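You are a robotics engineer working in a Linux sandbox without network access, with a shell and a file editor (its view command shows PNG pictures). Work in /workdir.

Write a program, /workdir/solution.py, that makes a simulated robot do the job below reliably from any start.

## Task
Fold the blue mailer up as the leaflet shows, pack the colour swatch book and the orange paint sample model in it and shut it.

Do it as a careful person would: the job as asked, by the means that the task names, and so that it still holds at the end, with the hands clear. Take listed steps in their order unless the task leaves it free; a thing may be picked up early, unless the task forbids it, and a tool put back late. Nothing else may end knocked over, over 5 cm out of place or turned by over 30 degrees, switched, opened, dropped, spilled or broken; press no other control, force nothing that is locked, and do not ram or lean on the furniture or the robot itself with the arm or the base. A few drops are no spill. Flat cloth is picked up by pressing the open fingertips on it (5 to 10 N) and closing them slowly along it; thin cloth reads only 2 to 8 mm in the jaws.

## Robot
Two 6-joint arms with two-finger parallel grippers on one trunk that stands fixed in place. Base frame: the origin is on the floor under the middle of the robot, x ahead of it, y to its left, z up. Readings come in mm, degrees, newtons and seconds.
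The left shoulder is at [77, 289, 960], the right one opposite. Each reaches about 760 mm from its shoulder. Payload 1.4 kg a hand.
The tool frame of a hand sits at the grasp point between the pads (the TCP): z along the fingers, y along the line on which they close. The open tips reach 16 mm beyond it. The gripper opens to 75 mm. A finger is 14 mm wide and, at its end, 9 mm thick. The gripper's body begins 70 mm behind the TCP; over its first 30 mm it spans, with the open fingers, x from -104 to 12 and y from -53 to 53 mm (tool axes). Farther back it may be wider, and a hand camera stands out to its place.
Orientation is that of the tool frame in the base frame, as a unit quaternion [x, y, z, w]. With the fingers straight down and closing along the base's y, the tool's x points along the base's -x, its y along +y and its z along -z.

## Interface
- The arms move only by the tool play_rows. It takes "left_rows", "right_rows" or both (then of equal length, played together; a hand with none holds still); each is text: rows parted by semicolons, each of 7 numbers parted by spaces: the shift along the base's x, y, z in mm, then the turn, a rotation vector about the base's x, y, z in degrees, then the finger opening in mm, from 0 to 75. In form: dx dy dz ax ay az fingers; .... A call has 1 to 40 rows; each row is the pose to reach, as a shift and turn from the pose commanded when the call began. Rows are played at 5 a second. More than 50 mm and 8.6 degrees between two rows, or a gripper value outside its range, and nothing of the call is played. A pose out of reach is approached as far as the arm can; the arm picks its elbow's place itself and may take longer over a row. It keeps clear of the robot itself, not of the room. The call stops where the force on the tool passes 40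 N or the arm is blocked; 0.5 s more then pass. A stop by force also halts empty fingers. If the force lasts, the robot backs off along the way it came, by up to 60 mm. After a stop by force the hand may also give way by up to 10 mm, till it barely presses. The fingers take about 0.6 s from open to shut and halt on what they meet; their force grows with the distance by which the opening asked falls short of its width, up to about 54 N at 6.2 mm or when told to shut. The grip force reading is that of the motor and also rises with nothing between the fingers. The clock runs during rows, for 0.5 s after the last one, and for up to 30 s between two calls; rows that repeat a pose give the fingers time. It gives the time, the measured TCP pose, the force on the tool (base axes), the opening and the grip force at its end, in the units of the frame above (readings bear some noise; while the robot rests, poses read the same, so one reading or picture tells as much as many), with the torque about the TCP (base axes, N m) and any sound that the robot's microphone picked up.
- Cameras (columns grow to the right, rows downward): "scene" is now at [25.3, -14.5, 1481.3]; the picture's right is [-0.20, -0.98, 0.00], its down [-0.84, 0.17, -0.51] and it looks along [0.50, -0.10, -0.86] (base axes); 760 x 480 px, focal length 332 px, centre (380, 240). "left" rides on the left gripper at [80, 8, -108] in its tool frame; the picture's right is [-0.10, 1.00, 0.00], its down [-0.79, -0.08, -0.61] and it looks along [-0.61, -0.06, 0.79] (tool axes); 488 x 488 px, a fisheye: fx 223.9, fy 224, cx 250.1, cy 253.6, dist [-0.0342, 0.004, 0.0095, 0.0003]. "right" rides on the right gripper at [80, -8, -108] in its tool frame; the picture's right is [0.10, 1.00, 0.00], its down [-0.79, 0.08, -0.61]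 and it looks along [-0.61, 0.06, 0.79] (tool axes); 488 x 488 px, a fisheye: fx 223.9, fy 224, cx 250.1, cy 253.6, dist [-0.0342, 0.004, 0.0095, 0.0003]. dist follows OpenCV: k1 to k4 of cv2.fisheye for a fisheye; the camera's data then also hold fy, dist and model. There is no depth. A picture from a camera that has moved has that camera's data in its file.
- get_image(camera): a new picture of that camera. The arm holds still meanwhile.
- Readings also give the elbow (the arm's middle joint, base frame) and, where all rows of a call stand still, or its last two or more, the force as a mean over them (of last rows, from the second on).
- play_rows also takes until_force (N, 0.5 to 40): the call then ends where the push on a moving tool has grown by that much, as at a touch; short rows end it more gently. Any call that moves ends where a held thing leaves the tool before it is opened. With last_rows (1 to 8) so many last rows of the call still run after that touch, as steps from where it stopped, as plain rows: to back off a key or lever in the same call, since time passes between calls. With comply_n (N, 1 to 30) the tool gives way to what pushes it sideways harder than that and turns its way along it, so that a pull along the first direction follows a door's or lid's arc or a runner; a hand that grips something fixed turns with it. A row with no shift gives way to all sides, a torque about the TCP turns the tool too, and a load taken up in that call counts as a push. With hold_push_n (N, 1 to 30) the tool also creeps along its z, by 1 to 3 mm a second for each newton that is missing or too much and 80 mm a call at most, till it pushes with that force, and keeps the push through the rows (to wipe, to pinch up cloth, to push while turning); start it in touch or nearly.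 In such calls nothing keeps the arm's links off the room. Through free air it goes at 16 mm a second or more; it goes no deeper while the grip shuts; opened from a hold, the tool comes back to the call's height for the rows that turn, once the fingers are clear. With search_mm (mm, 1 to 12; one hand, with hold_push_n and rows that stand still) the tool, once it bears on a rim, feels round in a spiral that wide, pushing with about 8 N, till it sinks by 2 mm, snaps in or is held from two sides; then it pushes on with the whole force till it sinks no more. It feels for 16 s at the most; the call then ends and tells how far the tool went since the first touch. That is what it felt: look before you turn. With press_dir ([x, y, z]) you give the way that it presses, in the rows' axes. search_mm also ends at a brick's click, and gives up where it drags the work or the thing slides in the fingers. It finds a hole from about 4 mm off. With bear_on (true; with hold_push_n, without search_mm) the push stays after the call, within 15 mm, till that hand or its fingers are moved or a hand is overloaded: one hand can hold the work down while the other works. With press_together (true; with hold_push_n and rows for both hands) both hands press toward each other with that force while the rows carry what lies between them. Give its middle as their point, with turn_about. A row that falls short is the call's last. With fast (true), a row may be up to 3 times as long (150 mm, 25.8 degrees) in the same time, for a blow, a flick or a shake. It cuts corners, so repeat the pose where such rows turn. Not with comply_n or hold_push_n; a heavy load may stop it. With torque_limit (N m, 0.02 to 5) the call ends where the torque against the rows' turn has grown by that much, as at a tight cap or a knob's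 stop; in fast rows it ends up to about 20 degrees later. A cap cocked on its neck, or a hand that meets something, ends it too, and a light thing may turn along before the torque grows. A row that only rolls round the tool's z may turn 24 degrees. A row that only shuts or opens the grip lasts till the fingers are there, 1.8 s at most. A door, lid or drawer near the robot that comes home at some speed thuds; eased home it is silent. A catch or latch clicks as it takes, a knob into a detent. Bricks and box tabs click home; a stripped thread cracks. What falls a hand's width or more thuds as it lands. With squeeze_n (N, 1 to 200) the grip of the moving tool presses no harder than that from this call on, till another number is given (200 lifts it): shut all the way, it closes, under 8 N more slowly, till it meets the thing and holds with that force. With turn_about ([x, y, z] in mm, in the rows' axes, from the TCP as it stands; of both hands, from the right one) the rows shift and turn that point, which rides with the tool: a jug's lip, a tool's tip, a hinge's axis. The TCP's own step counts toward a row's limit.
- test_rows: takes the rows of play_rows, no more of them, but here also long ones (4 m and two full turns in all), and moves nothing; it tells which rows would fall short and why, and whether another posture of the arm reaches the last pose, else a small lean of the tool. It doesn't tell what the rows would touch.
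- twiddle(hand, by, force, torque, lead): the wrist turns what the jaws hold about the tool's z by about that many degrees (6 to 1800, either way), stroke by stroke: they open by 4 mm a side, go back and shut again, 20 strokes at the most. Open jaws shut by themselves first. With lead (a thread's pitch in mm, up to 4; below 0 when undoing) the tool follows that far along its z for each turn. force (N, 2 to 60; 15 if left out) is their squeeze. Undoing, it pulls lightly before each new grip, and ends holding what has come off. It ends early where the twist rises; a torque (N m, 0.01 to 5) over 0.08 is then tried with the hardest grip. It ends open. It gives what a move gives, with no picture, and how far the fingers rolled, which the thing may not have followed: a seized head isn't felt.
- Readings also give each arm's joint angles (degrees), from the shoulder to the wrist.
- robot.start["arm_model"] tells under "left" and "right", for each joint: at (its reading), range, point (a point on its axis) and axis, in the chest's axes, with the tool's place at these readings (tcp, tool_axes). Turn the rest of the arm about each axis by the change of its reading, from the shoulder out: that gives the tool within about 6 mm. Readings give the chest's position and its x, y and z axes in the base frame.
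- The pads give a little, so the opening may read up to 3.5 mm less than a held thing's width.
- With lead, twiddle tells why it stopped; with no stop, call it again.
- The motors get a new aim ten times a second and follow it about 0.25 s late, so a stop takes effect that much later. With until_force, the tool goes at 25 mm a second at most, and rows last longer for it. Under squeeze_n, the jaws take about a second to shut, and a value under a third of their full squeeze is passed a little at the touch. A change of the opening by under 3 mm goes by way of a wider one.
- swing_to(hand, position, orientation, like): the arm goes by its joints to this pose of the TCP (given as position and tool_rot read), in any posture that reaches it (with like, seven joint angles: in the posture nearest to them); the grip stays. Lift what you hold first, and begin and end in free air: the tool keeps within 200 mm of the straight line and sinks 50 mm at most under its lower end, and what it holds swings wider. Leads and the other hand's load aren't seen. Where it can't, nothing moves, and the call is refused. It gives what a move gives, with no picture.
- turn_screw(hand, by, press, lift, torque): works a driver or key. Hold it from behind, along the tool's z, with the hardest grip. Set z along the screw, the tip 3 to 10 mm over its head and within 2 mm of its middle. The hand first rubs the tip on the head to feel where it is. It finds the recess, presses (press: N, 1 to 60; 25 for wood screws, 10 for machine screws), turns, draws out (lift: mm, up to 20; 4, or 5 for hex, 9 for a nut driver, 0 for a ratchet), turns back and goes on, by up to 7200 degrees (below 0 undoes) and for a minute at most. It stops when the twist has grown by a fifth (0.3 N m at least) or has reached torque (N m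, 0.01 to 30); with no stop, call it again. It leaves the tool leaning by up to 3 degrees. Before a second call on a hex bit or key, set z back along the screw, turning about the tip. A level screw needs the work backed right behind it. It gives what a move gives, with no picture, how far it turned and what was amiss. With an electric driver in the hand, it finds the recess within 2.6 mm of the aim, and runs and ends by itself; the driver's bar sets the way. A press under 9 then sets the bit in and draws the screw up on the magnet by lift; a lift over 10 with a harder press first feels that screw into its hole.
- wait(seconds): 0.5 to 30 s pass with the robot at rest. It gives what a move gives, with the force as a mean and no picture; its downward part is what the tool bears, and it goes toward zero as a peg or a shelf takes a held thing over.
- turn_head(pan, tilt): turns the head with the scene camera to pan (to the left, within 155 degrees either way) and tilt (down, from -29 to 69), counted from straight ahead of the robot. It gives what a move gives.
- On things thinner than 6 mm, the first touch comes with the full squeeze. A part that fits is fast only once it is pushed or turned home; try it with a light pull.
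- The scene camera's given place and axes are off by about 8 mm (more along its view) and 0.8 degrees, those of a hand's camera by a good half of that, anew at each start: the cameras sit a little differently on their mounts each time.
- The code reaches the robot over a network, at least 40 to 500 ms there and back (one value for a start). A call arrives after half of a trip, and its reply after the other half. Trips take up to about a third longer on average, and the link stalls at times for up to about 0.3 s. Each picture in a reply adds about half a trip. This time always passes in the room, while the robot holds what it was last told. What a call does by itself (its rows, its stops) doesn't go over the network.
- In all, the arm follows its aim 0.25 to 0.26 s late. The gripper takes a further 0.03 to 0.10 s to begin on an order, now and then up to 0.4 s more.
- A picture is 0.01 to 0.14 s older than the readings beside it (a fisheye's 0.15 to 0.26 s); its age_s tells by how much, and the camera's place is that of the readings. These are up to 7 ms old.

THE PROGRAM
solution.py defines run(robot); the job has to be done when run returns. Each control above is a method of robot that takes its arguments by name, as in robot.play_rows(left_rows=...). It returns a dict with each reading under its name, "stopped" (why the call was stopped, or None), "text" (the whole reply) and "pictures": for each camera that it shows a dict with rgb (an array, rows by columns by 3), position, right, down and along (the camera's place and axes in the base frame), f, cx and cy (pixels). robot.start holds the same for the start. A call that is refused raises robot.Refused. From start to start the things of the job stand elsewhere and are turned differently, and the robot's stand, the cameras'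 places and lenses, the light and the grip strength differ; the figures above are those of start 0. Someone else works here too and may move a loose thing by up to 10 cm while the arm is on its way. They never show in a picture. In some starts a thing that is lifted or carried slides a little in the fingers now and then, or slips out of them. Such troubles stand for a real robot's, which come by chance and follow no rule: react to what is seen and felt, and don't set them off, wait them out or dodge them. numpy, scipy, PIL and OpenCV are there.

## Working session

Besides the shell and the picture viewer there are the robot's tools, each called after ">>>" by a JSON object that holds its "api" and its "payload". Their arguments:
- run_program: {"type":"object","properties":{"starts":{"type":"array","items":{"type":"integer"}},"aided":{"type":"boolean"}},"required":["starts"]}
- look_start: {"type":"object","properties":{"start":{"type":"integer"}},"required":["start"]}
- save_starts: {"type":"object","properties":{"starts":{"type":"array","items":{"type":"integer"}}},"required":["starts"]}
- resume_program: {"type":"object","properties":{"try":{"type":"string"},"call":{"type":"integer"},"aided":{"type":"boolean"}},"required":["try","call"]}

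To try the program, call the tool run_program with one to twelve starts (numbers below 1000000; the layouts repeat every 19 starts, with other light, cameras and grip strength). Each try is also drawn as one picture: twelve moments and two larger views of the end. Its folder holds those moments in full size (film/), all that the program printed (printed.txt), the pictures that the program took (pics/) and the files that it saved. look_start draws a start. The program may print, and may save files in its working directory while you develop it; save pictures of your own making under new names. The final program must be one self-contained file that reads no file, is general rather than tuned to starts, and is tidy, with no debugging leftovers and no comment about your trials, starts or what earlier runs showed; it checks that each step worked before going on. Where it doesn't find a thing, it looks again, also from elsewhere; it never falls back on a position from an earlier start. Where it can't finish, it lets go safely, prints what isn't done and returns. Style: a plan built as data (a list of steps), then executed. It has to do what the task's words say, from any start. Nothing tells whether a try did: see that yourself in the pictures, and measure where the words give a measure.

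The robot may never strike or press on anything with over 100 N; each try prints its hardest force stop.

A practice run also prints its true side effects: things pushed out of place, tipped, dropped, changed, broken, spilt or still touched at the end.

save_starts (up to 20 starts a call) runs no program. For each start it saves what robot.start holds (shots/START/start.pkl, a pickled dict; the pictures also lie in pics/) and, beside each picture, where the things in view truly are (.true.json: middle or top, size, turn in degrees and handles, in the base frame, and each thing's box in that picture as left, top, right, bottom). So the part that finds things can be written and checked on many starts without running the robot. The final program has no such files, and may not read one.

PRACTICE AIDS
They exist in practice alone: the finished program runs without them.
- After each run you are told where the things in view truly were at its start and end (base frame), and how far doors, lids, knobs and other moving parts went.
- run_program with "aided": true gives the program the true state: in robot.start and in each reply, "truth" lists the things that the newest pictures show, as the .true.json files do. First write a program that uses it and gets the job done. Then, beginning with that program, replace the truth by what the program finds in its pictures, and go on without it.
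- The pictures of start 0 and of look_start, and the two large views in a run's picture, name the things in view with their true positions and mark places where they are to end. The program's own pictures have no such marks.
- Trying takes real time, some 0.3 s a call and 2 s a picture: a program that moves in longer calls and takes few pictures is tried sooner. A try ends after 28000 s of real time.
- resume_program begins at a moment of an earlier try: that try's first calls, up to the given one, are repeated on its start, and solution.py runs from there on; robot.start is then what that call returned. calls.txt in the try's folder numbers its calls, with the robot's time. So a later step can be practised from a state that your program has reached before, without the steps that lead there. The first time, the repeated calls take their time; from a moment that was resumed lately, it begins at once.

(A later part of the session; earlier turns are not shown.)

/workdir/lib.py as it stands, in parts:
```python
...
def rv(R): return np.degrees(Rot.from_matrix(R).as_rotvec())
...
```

>>> {"api": "run_program", "payload": {"starts": [27,46,2], "aided": true}}

```text
start 27: the program ran to its end; ended at 323 s after 35 calls; force stops 0; side effects: none; picture: runs/016_start27/film.png
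truly, at the start (base frame, mm): blue mailer middle [421.0, 258.0, 741.0], turned -178.0 degrees; colour swatch book middle [315.0, -107.0, 752.0], turned 8.0 degrees; blue mailer inside top [421.0, 254.0, 743.0], turned -178.0 degrees; orange paint sample model middle [328.0, -182.0, 753.0], turned 13.0 degrees; white sample tray middle [321.0, -143.0, 745.0], turned 10.0 degrees; blue mailer right outer wall middle [302.0, 255.0, 741.0], turned to -0.0 degrees (shut 90.0, open 0.0); blue mailer right wall top middle [268.0, 254.0, 741.0], turned to -0.0 degrees (shut 90.0, open 0.0); blue mailer right back ear middle [316.0, 174.0, 741.0], turned to 0.0 degrees (shut 90.0, open 0.0); blue mailer right inner wall middle [235.0, 252.0, 741.0], turned to -0.0 degrees (shut 90.0, open 0.0); blue mailer right lid wing middle [327.0, 93.0, 741.0], turned to 0.0 degrees (shut 90.0, open 0.0); blue mailer right front ear middle [311.0, 336.0, 741.0], turned to -0.0 degrees (shut 90.0, open 0.0); blue mailer tuck flap middle [428.0, 19.0, 741.0], turned to -0.0 degrees (shut 90.0, open 0.0); blue mailer back wall middle [423.0, 176.0, 741.0], turned to -0.0 degrees (shut 90.0, open 0.0); blue mailer front wall middle [418.0, 340.0, 741.0], turned to 0.0 degrees (shut 90.0, open 0.0); blue mailer lid middle [426.0, 96.0, 741.0], turned to -0.0 degrees (shut 90.0, open 0.0); blue mailer left back ear middle [531.0, 181.0, 741.0], turned to 0.0 degrees (shut 90.0, open 0.0)
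truly, at the end (base frame, mm): blue mailer middle [427.0, 205.0, 742.0], turned -169.0 degrees; colour swatch book middle [315.0, -118.0, 752.0], turned 4.0 degrees; blue mailer inside top [427.0, 201.0, 743.0], turned -169.0 degrees; orange paint sample model middle [323.0, -193.0, 753.0], turned 9.0 degrees; blue mailer front wall middle [416.0, 264.0, 770.0], turned to 72.6 degrees (shut 90.0, open 0.0); blue mailer right front ear middle [310.0, 244.0, 769.0], turned to 0.1 degrees (shut 90.0, open 0.0); blue mailer right outer wall middle [310.0, 183.0, 742.0], turned to 0.2 degrees (shut 90.0, open 0.0); blue mailer right wall top middle [276.0, 177.0, 742.0], turned to -0.1 degrees (shut 90.0, open 0.0); blue mailer back wall middle [442.0, 124.0, 741.0], turned to 0.0 degrees (shut 90.0, open 0.0); blue mailer left front ear middle [521.0, 284.0, 769.0], turned to 0.1 degrees (shut 90.0, open 0.0); blue mailer right back ear middle [336.0, 106.0, 742.0], turned to 0.7 degrees (shut 90.0, open 0.0); blue mailer right inner wall middle [244.0, 171.0, 742.0], turned to -0.1 degrees (shut 90.0, open 0.0); blue mailer left outer wall middle [544.0, 227.0, 742.0], turned to 0.3 degrees (shut 90.0, open 0.0); blue mailer left back ear middle [547.0, 145.0, 742.0], turned to 0.4 degrees (shut 90.0, open 0.0); blue mailer left wall top middle [577.0, 233.0, 742.0], turned to 0.1 degrees (shut 90.0, open 0.0); blue mailer lid middle [456.0, 45.0, 742.0], turned to 0.0 degrees (shut 90.0, open 0.0)
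truly, parts that move: blue mailer right outer wall turns from 90 (shut) to 0 (open) degrees: -0 at the start, -0.1 to 0.8 on the way, 0.2 at the end; blue mailer right wall top turns from 90 (shut) to 0 (open) degrees: -0 at the start, -0.1 to -0 on the way, -0.1 at the end; blue mailer right back ear turns from 90 (shut) to 0 (open) degrees: 0 at the start, 0 to 0.7 on the way, 0.7 at the end; blue mailer right inner wall turns from 90 (shut) to 0 (open) degrees: -0 at the start, -0.1 to -0 on the way, -0.1 at the end; blue mailer right lid wing turns from 90 (shut) to 0 (open) degrees: 0 at the start, 0 to 0 on the way, 0 at the end; blue mailer right front ear turns from 90 (shut) to 0 (open) degrees: -0 at the start, -0 to 0.1 on the way, 0.1 at the end; blue mailer tuck flap turns from 90 (shut) to 0 (open) degrees: -0 at the start, -0 to -0 on the way, -0 at the end; blue mailer back wall turns from 90 (shut) to 0 (open) degrees: -0 at the start, -0.3 to 0.1 on the way, 0 at the end

start 46: the program ran to its end; ended at 153 s after 46 calls; force stops 1, the hardest at 40 N; side effects: none; picture: runs/016_start46/film.png
truly, at the start (base frame, mm): blue mailer middle [421.0, 259.0, 741.0], turned -178.0 degrees; colour swatch book middle [315.0, -107.0, 752.0], turned 8.0 degrees; blue mailer inside top [421.0, 255.0, 743.0], turned -178.0 degrees; orange paint sample model middle [328.0, -182.0, 753.0], turned 13.0 degrees; blue mailer right outer wall middle [302.0, 255.0, 741.0], turned to -0.0 degrees (shut 90.0, open 0.0); blue mailer right front ear middle [310.0, 336.0, 741.0], turned to -0.0 degrees (shut 90.0, open 0.0); blue mailer right wall top middle [268.0, 254.0, 741.0], turned to -0.0 degrees (shut 90.0, open 0.0); blue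 mailer right back ear middle [316.0, 175.0, 741.0], turned to 0.0 degrees (shut 90.0, open 0.0); blue mailer front wall middle [418.0, 340.0, 741.0], turned to 0.0 degrees (shut 90.0, open 0.0); blue mailer right inner wall middle [235.0, 253.0, 741.0], turned to -0.0 degrees (shut 90.0, open 0.0); blue mailer back wall middle [423.0, 176.0, 741.0], turned to -0.0 degrees (shut 90.0, open 0.0); blue mailer right lid wing middle [327.0, 93.0, 741.0], turned to 0.0 degrees (shut 90.0, open 0.0); blue mailer lid middle [426.0, 96.0, 741.0], turned to -0.0 degrees (shut 90.0, open 0.0); blue mailer left front ear middle [525.0, 343.0, 741.0], turned to -0.0 degrees (shut 90.0, open 0.0); blue mailer left outer wall middle [539.0, 262.0, 741.0], turned to -0.0 degrees (shut 90.0, open 0.0); blue mailer left back ear middle [531.0, 182.0, 741.0], turned to 0.0 degrees (shut 90.0, open 0.0)
truly, at the end (base frame, mm): blue mailer middle [440.0, 177.0, 742.0], turned -173.0 degrees; colour swatch book middle [315.0, -114.0, 752.0], turned 6.0 degrees; blue mailer inside top [441.0, 173.0, 743.0], turned -173.0 degrees; orange paint sample model middle [326.0, -189.0, 753.0], turned 11.0 degrees; blue mailer front wall middle [432.0, 238.0, 770.0], turned to 71.1 degrees (shut 90.0, open 0.0); blue mailer right front ear middle [326.0, 224.0, 769.0], turned to 0.0 degrees (shut 90.0, open 0.0); blue mailer right outer wall middle [322.0, 162.0, 742.0], turned to 0.3 degrees (shut 90.0, open 0.0); blue mailer right wall top middle [288.0, 158.0, 742.0], turned to -0.0 degrees (shut 90.0, open 0.0); blue mailer left front ear middle [539.0, 250.0, 769.0], turned to 0.0 degrees (shut 90.0, open 0.0); blue mailer back wall middle [450.0, 95.0, 742.0], turned to -0.2 degrees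 (shut 90.0, open 0.0); blue mailer right inner wall middle [256.0, 154.0, 742.0], turned to -0.1 degrees (shut 90.0, open 0.0); blue mailer right back ear middle [343.0, 84.0, 742.0], turned to 0.4 degrees (shut 90.0, open 0.0); blue mailer left outer wall middle [558.0, 191.0, 742.0], turned to 0.1 degrees (shut 90.0, open 0.0); blue mailer left wall top middle [592.0, 196.0, 742.0], turned to -0.0 degrees (shut 90.0, open 0.0); blue mailer left back ear middle [557.0, 110.0, 742.0], turned to 0.2 degrees (shut 90.0, open 0.0); blue mailer lid middle [460.0, 15.0, 741.0], turned to 0.1 degrees (shut 90.0, open 0.0)
truly, parts that move: blue mailer right outer wall turns from 90 (shut) to 0 (open) degrees: -0 at the start, -0 to 0.8 on the way, 0.3 at the end; blue mailer right front ear turns from 90 (shut) to 0 (open) degrees: -0 at the start, -0 to -0 on the way, 0 at the end; blue mailer right wall top turns from 90 (shut) to 0 (open) degrees: -0 at the start, -0.2 to -0 on the way, -0 at the end; blue mailer right back ear turns from 90 (shut) to 0 (open) degrees: 0 at the start, 0 to 0.5 on the way, 0.4 at the end; blue mailer front wall turns from 90 (shut) to 0 (open) degrees: 0 at the start, 0 to 131.8 on the way, 71.1 at the end; blue mailer right inner wall turns from 90 (shut) to 0 (open) degrees: -0 at the start, -0.2 to -0 on the way, -0.1 at the end; blue mailer back wall turns from 90 (shut) to 0 (open) degrees: -0 at the start, -0.2 to 0.1 on the way, -0.2 at the end; blue mailer right lid wing turns from 90 (shut) to 0 (open) degrees: 0 at the start, 0 to 0.3 on the way, 0.3 at the end

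start 2: the program ran to its end; ended at 28 s after 24 calls; force stops 0; side effects: none; picture: runs/016_start2/film.png
truly, at the start (base frame, mm): blue mailer middle [333.0, 200.0, 741.0], turned -67.0 degrees; colour swatch book middle [461.0, -184.0, 752.0], turned -60.0 degrees; blue mailer inside top [337.0, 202.0, 743.0], turned -67.0 degrees; orange paint sample model middle [396.0, -224.0, 753.0], turned -55.0 degrees; blue mailer back wall middle [409.0, 233.0, 741.0], turned to -0.0 degrees (shut 90.0, open 0.0); blue mailer left back ear middle [365.0, 331.0, 741.0], turned to 0.0 degrees (shut 90.0, open 0.0); blue mailer left outer wall middle [286.0, 310.0, 741.0], turned to -0.0 degrees (shut 90.0, open 0.0); blue mailer lid middle [482.0, 264.0, 741.0], turned to -0.0 degrees (shut 90.0, open 0.0); blue mailer front wall middle [258.0, 168.0, 741.0], turned to 0.0 degrees (shut 90.0, open 0.0); blue mailer left wall top middle [273.0, 341.0, 741.0], turned to -0.0 degrees (shut 90.0, open 0.0); blue mailer left lid wing middle [444.0, 355.0, 741.0], turned to 0.0 degrees (shut 90.0, open 0.0); blue mailer right back ear middle [449.0, 133.0, 741.0], turned to 0.0 degrees (shut 90.0, open 0.0); blue mailer left front ear middle [217.0, 268.0, 741.0], turned to -0.0 degrees (shut 90.0, open 0.0); blue mailer right outer wall middle [379.0, 91.0, 741.0], turned to -0.0 degrees (shut 90.0, open 0.0); blue mailer left inner wall middle [260.0, 371.0, 741.0], turned to -0.0 degrees (shut 90.0, open 0.0); blue mailer right lid wing middle [521.0, 173.0, 741.0], turned to 0.0 degrees (shut 90.0, open 0.0)
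truly, at the end (base frame, mm): blue mailer middle [337.0, 184.0, 742.0], turned -66.0 degrees; colour swatch book middle [461.0, -184.0, 752.0], turned -60.0 degrees; blue mailer inside top [341.0, 185.0, 743.0], turned -66.0 degrees; orange paint sample model middle [396.0, -224.0, 753.0], turned -55.0 degrees; blue mailer left inner wall middle [263.0, 352.0, 753.0], turned to 18.7 degrees (shut 90.0, open 0.0); blue mailer left wall top middle [275.0, 323.0, 743.0], turned to 0.9 degrees (shut 90.0, open 0.0); blue mailer left outer wall middle [289.0, 293.0, 742.0], turned to 0.8 degrees (shut 90.0, open 0.0); blue mailer left back ear middle [367.0, 315.0, 742.0], turned to 0.2 degrees (shut 90.0, open 0.0); blue mailer left front ear middle [220.0, 249.0, 742.0], turned to 0.3 degrees (shut 90.0, open 0.0); blue mailer left lid wing middle [445.0, 340.0, 742.0], turned to 0.3 degrees (shut 90.0, open 0.0); blue mailer back wall middle [412.0, 217.0, 741.0], turned to 0.0 degrees (shut 90.0, open 0.0); blue mailer front wall middle [263.0, 151.0, 742.0], turned to 0.1 degrees (shut 90.0, open 0.0); blue mailer lid middle [486.0, 250.0, 742.0], turned to 0.0 degrees (shut 90.0, open 0.0); blue mailer tuck flap middle [556.0, 281.0, 742.0], turned to 0.0 degrees (shut 90.0, open 0.0); blue mailer right back ear middle [454.0, 118.0, 742.0], turned to 0.1 degrees (shut 90.0, open 0.0); blue mailer right outer wall middle [386.0, 75.0, 742.0], turned to 0.0 degrees (shut 90.0, open 0.0)
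truly, parts that move: blue mailer back wall turns from 90 (shut) to 0 (open) degrees: -0 at the start, -0 to 0.3 on the way, 0 at the end; blue mailer left back ear turns from 90 (shut) to 0 (open) degrees: 0 at the start, 0 to 0.2 on the way, 0.2 at the end; blue mailer left outer wall turns from 90 (shut) to 0 (open) degrees: -0 at the start, -0.2 to 1 on the way, 0.8 at the end; blue mailer lid turns from 90 (shut) to 0 (open) degrees: -0 at the start, -0 to -0 on the way, 0 at the end; blue mailer front wall turns from 90 (shut) to 0 (open) degrees: 0 at the start, 0 to 0.1 on the way, 0.1 at the end; blue mailer left wall top turns from 90 (shut) to 0 (open) degrees: -0 at the start, -0 to 3.4 on the way, 0.9 at the end; blue mailer left lid wing turns from 90 (shut) to 0 (open) degrees: 0 at the start, 0 to 0.3 on the way, 0.3 at the end; blue mailer right back ear turns from 90 (shut) to 0 (open) degrees: 0 at the start, 0 to 0.1 on the way, 0.1 at the end
```

```bash
cd /workdir && ./lg 3 4
```

```text
/workdir/runs/016_start2
 5 box [333.0, 200.0, 741.0] -67.0 0 | 
8 lift tip -168 25 23 F -2 -0 19 op 55 box -2 -0 2 t0 | LIW=17 LWT=2
9 released tip -183 26 29 F 1 -1 -1 op 75 box -2 1 2 t0 | LIW=17 LWT=1
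 extra ["row 9 (row 9: the arm would meet the robot's body; short by 8.0 mm and 0.0 degrees)"]
 extra ["row 1 (row 1: the arm would meet the robot's body; short by 10.0 mm and 1.0 degrees)"]
11 pinch tip -190 26 19 F 1 0 0 op 20 box 4 -1 2 t0 | LIW=18 LOW=1 LWT=1
 extra ["row 1 (row 1: the arm would meet the robot's body; short by 13.0 mm and 7.0 degrees)"]
12 turn90 tip -181 25 31 F -1 -0 4 op 2 box 9 -0 2 t0 | LIW=37 LWT=3
 extra ["row 1 (row 1: the arm would meet the robot's body; short by 6.0 mm and 7.0 degrees)"]
13 REST tip -181 25 31 F -2 -1 4 op 2 box 9 -0 2 t0 | LIW=37 LWT=3
 extra ["row 1 (row 1: the arm would meet the robot's body; short by 12.0 mm and 3.0 degrees)"]
 extra ["row 1 (row 1: the arm would meet the robot's body; short by 19.0 mm and 8.0 degrees)"]
15 turn132 tip -189 30 31 F -3 1 5 op 2 box 5 -1 2 t0 | LIW=36 LWT=2
 16 box [337.0, 189.0, 742.0] -66.0 0 | LIW=36 LWT=2
 extra ["row 1 (row 1: the arm would meet the robot's body; short by 7.0 mm and 8.0 degrees)"]
17 REST tip -189 30 31 F -2 2 5 op 2 box 5 -1 2 t0 | LIW=36 LWT=2
 extra ["row 1 (row 1: the arm would meet the robot's body; short by 18.0 mm and 3.0 degrees)"]
 extra ["row 1 (row 1: the arm would meet the robot's body; short by 24.0 mm and 8.0 degrees)"]
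19 turn132 tip -195 31 28 F -2 1 4 op 2 box 5 -2 2 t0 | LIW=31 LWT=1
 extra ["row 1 (row 1: the arm would meet the robot's body; short by 8.0 mm and 8.0 degrees)"]
20 on top tip -195 31 28 F -3 1 4 op 2 box 5 -2 2 t0 | LIW=31 LWT=1
 extra ["row 1 (row 1: the arm would meet the robot's body; short by 17.0 mm and 7.0 degrees)"]
21 flat tip -200 32 22 F -0 -1 0 op 39 box 5 -2 2 t0 | LIW=19 LOW=1 LWT=1
 extra ["row 1 (row 1: the arm would meet the robot's body; short by 20.0 mm and 7.0 degrees)"]
22 REST tip -201 32 22 F -2 0 2 op 41 box 5 -2 2 t0 | LIW=19 LOW=1 LWT=1
 24 box [337.0, 184.0, 742.0] -66.0 0 | LIW=19 LOW=1 LWT=1
/workdir/runs/016_start27
 stopped: stopped in row 10 (left hand): the held thing left the tool; the commanded pose is now the measured one
7 lift tip 41 -75 29 F -1 -0 0 op 56 box 1 2 2 t0 | FW=15
8 released tip 40 -73 18 F 1 -0 -1 op 75 box 1 16 2 t0 | FW=15
10 pinch tip 36 -80 14 F 1 0 3 op 8 box 2 16 2 t0 | FW=17
11 turn125 tip 37 -18 40 F 0 4 10 op 2 box 5 6 1 t0 | FW=122
11 held tip 37 -18 40 F 0 4 10 op 2 box 5 6 1 t0 | FW=122
12 REST tip 41 -57 27 F 1 1 1 op 40 box 4 7 2 t0 | FW=62
14 turn125 tip 41 -25 23 F 3 -3 3 op 2 box 1 7 2 t0 | FW=122
15 held tip 41 -25 23 F 1 -1 3 op 2 box 1 7 1 t0 | FW=123
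16 REST tip 38 -52 28 F 1 1 1 op 40 box -0 7 2 t0 | FW=72
18 turn125 tip 42 -26 23 F 1 -2 3 op 2 box 1 6 2 t0 | FW=123 RBE=1 ROW=1
19 held tip 41 -26 23 F 0 -1 3 op 2 box 1 6 2 t0 | FW=123 ROW=1
20 REST tip 38 -50 30 F -0 0 0 op 40 box -1 6 2 t0 | FW=73
22 turn125 tip 41 -27 24 F 2 -2 3 op 2 box -0 5 2 t1 | FW=123 ROW=1
24 held tip 41 -26 24 F 0 -1 3 op 2 box -0 6 2 t0 | FW=123 ROW=1
25 REST tip 40 -47 27 F -1 0 -0 op 40 box -1 6 1 t0 | FW=73
27 turn125 tip 41 -26 24 F 1 -2 3 op 2 box -1 6 2 t0 | FW=122 ROW=1
31 held tip 41 -25 24 F -0 -1 4 op 2 box -0 7 1 t0 | FW=123 ROW=1
32 REST tip 39 -44 29 F -1 0 -0 op 40 box -1 7 2 t0 | FW=73 RBE=1
34 REST tip 40 -43 29 F 1 -1 0 op 40 box -2 4 2 t0 | FW=73 RBE=1
35 later tip 40 -43 29 F 1 -0 0 op 40 box -2 4 2 t0 | FW=73 RBE=1
/workdir/runs/016_start46
7 lift tip 40 -66 22 F 2 -2 20 op 55 box 0 2 1 t0 | FW=3 ROW=1
8 released tip 41 -82 27 F -3 1 -1 op 75 box 0 3 2 t0 | FW=3 ROW=1
 stopped: stopped in row 5 (left hand): the force on the tool passed its limit at 40 N (the readings are from after the stop); the commanded pose is now the measured one
11 lift tip 42 -78 2 F -2 -1 -0 op 66 box 0 1 2 t0 | FW=4 ROW=1
12 released tip 40 -84 25 F -1 0 -1 op 75 box -1 4 2 t0 | FW=3
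15 lift tip 37 -68 23 F 1 -2 22 op 58 box 0 0 1 t0 | FW=22
16 released tip 39 -84 26 F 2 1 -1 op 75 box 0 1 2 t0 | FW=22
18 pinch tip 37 -78 30 F 0 -0 4 op 3 box -1 9 1 t0 | FW=40
19 turn125 tip 36 -29 36 F 1 2 5 op 2 box -1 -3 1 t0 | FW=124
20 REST tip 38 -67 34 F -0 0 0 op 40 box -1 -5 2 t0 | FW=64 ROW=1
22 turn125 tip 38 -31 29 F 2 -1 2 op 2 box -1 -2 2 t0 | FW=125
23 REST tip 37 -65 35 F 1 0 1 op 40 box -0 -2 2 t0 | FW=67
25 turn125 tip 38 -31 29 F 2 -2 4 op 2 box -1 -2 2 t0 | FW=125
26 REST tip 37 -65 34 F 1 1 0 op 40 box -0 -2 2 t0 | FW=70
28 turn132 tip 38 -28 26 F -0 0 2 op 2 box -1 -1 2 t0 | FW=132
29 on top tip 40 -9 13 F -2 -0 1 op 40 box -2 30 2 t0 | FW=79
30 flat tip 30 -7 1 F 2 -3 11 op 40 box -10 47 1 t0 | FW=61
31 REST tip 39 -52 65 F 0 1 -1 op 75 box -9 51 2 t0 | FW=65
 32 box [434.0, 209.0, 742.0] -174.0 0 | FW=65
34 turn132 tip 39 -27 28 F 1 -1 2 op 2 box -1 -2 2 t0 | FW=132
35 on top tip 43 -10 9 F 0 -1 -1 op 40 box 0 29 2 t0 | FW=80
36 flat tip 41 -7 0 F 3 -3 12 op 40 box -1 32 1 t0 | FW=78
38 REST tip 39 -51 66 F 3 -1 0 op 74 box -1 40 2 t0 | FW=75
 39 box [439.0, 169.0, 742.0] -173.0 0 | FW=75
41 turn60 tip 36 -71 34 F 1 0 2 op 2 box -0 -3 1 t0 | FW=62
42 REST tip 37 -56 38 F 1 -0 0 op 40 box -0 -3 2 t0 | FW=75
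44 turn40 tip 38 -82 24 F 1 -0 2 op 2 box -1 -5 4 t3 | FW=44
45 REST tip 39 -63 31 F -0 0 -1 op 40 box -2 -5 2 t0 | FW=71
46 later tip 38 -63 32 F -0 -0 -1 op 40 box -2 -5 2 t0 | FW=71
11:22
```

```bash
cd /workdir
cat > /tmp/a.py <<'EOF'
import sys; sys.path.insert(0,'/workdir')
from lib import *
np.set_printoptions(precision=2)
log=pickle.load(open('/workdir/runs/016_start27/log.pkl','rb'))
for i in range(10,36):
    n,k,r,cmd=log[i-1]
    if 'left_position' not in r: continue
    fw=[t['now'] for t in r['truth'] if t['name'].endswith('front wall')]
    Rm=Rot.from_quat(r['left_tool_rot']).as_matrix()
    print(i,n[:4],fw,r['left_force'],r['left_torque'],'rot err',rv(Rm@cmd['left'][1].T))
print([k for k in r if 'left' in k])
EOF
python3 /tmp/a.py
```

```text
10 play [17.2] [-0.6, -0.1, 3.0] [-0.06, -0.02, 0.02] rot err [-3.55  0.65  2.72]
11 play [122.1] [0.1, -3.8, 9.9] [0.01, 0.09, 0.02] rot err [-1.86 -1.39 -0.21]
12 play [62.1] [-0.1, -0.3, 0.4] [0.02, 0.06, 0.01] rot err [-2.79  0.66  2.06]
13 play [59.9] [0.0, -0.3, 0.2] [0.0, -0.09, -0.08] rot err [-2.66  0.05  1.72]
14 play [122.5] [-3.0, 2.5, 2.5] [-0.1, 0.16, -0.05] rot err [-1.74 -0.44  0.4 ]
15 wait [122.7] [-0.7, 1.0, 3.6] [-0.07, 0.07, -0.08] rot err [-1.71 -0.33  0.44]
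16 play [72.3] [-1.1, -0.7, 1.1] [0.0, -0.02, 0.0] rot err [-2.32 -0.5   2.03]
17 play [70.2] [1.8, -0.2, -0.4] [0.03, -0.15, -0.02] rot err [-2.45 -0.37  1.74]
18 play [122.8] [-1.4, 1.7, 3.0] [-0.12, 0.13, -0.04] rot err [-1.5  -0.07  0.43]
19 wait [122.9] [-0.3, 1.1, 2.8] [-0.06, 0.13, -0.02] rot err [-1.5  -0.07  0.43]
20 play [72.6] [0.6, 0.0, 0.2] [0.0, 0.0, 0.03] rot err [-2.28 -0.41  1.92]
21 play [70.6] [-0.3, -0.4, 0.1] [0.01, -0.01, -0.03] rot err [-2.41 -0.08  1.86]
22 play [122.6] [-1.8, 1.6, 3.2] [-0.06, 0.19, 0.01] rot err [-1.71 -0.41  0.4 ]
23 wait [122.6] [-0.1, 0.8, 3.1] [-0.07, 0.12, -0.01] rot err [-1.71 -0.41  0.4 ]
24 wait [122.7] [-0.8, 0.8, 3.2] [-0.07, 0.12, -0.04] rot err [-1.71 -0.38  0.29]
25 play [72.6] [0.3, 0.0, -0.2] [0.01, 0.01, 0.01] rot err [-2.39 -0.28  1.91]
26 play [70.5] [-0.3, -0.1, 1.0] [-0.01, -0.05, -0.06] rot err [-2.64 -0.43  2.08]
27 play [122.5] [-1.7, 1.4, 3.3] [-0.07, 0.19, -0.04] rot err [-1.82 -0.39  0.36]
28 wait [122.6] [-0.2, 0.6, 3.1] [-0.1, 0.17, -0.02] rot err [-1.68 -0.38  0.36]
29 wait [122.7] [0.0, 1.8, 4.1] [-0.07, 0.19, -0.01] rot err [-1.79 -0.39  0.36]
30 wait [122.7] [-1.0, 0.1, 3.5] [-0.1, 0.09, -0.03] rot err [-1.58 -0.34  0.25]
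31 wait [122.8] [0.0, 0.6, 3.3] [-0.06, 0.09, -0.05] rot err [-1.57 -0.37  0.35]
32 play [72.6] [0.6, 0.5, 0.2] [0.01, 0.02, -0.02] rot err [-2.49 -0.82  1.91]
33 play [70.5] [0.5, -0.3, -0.2] [0.0, -0.07, -0.04] rot err [-2.65 -0.58  2.17]
34 play [72.6] [-1.0, 0.6, -0.1] [-0.03, -0.01, -0.03] rot err [-2.69 -1.14  1.73]
35 wait [72.6] [-1.2, 0.4, -0.1] [-0.02, -0.01, -0.01] rot err [-2.69 -1.14  1.61]
['left_position', 'left_tool_rot', 'left_force', 'left_mean force', 'left_torque', 'left_opening', 'left_finger_force', 'left_joint angles', 'left_elbow']
```

```bash
cd /workdir; ls; wc -l *.py
```

```text
__pycache__
dry.py
dump.py
fing.py
flat.py
lay.py
lg
lib.py
mont.py
pics
runs
shots
solution.py
start0
v
xp.py
   34 dry.py
    7 dump.py
   32 fing.py
   41 flat.py
    6 lay.py
  122 lib.py
   15 mont.py
   21 solution.py
   97 xp.py
  375 total
```

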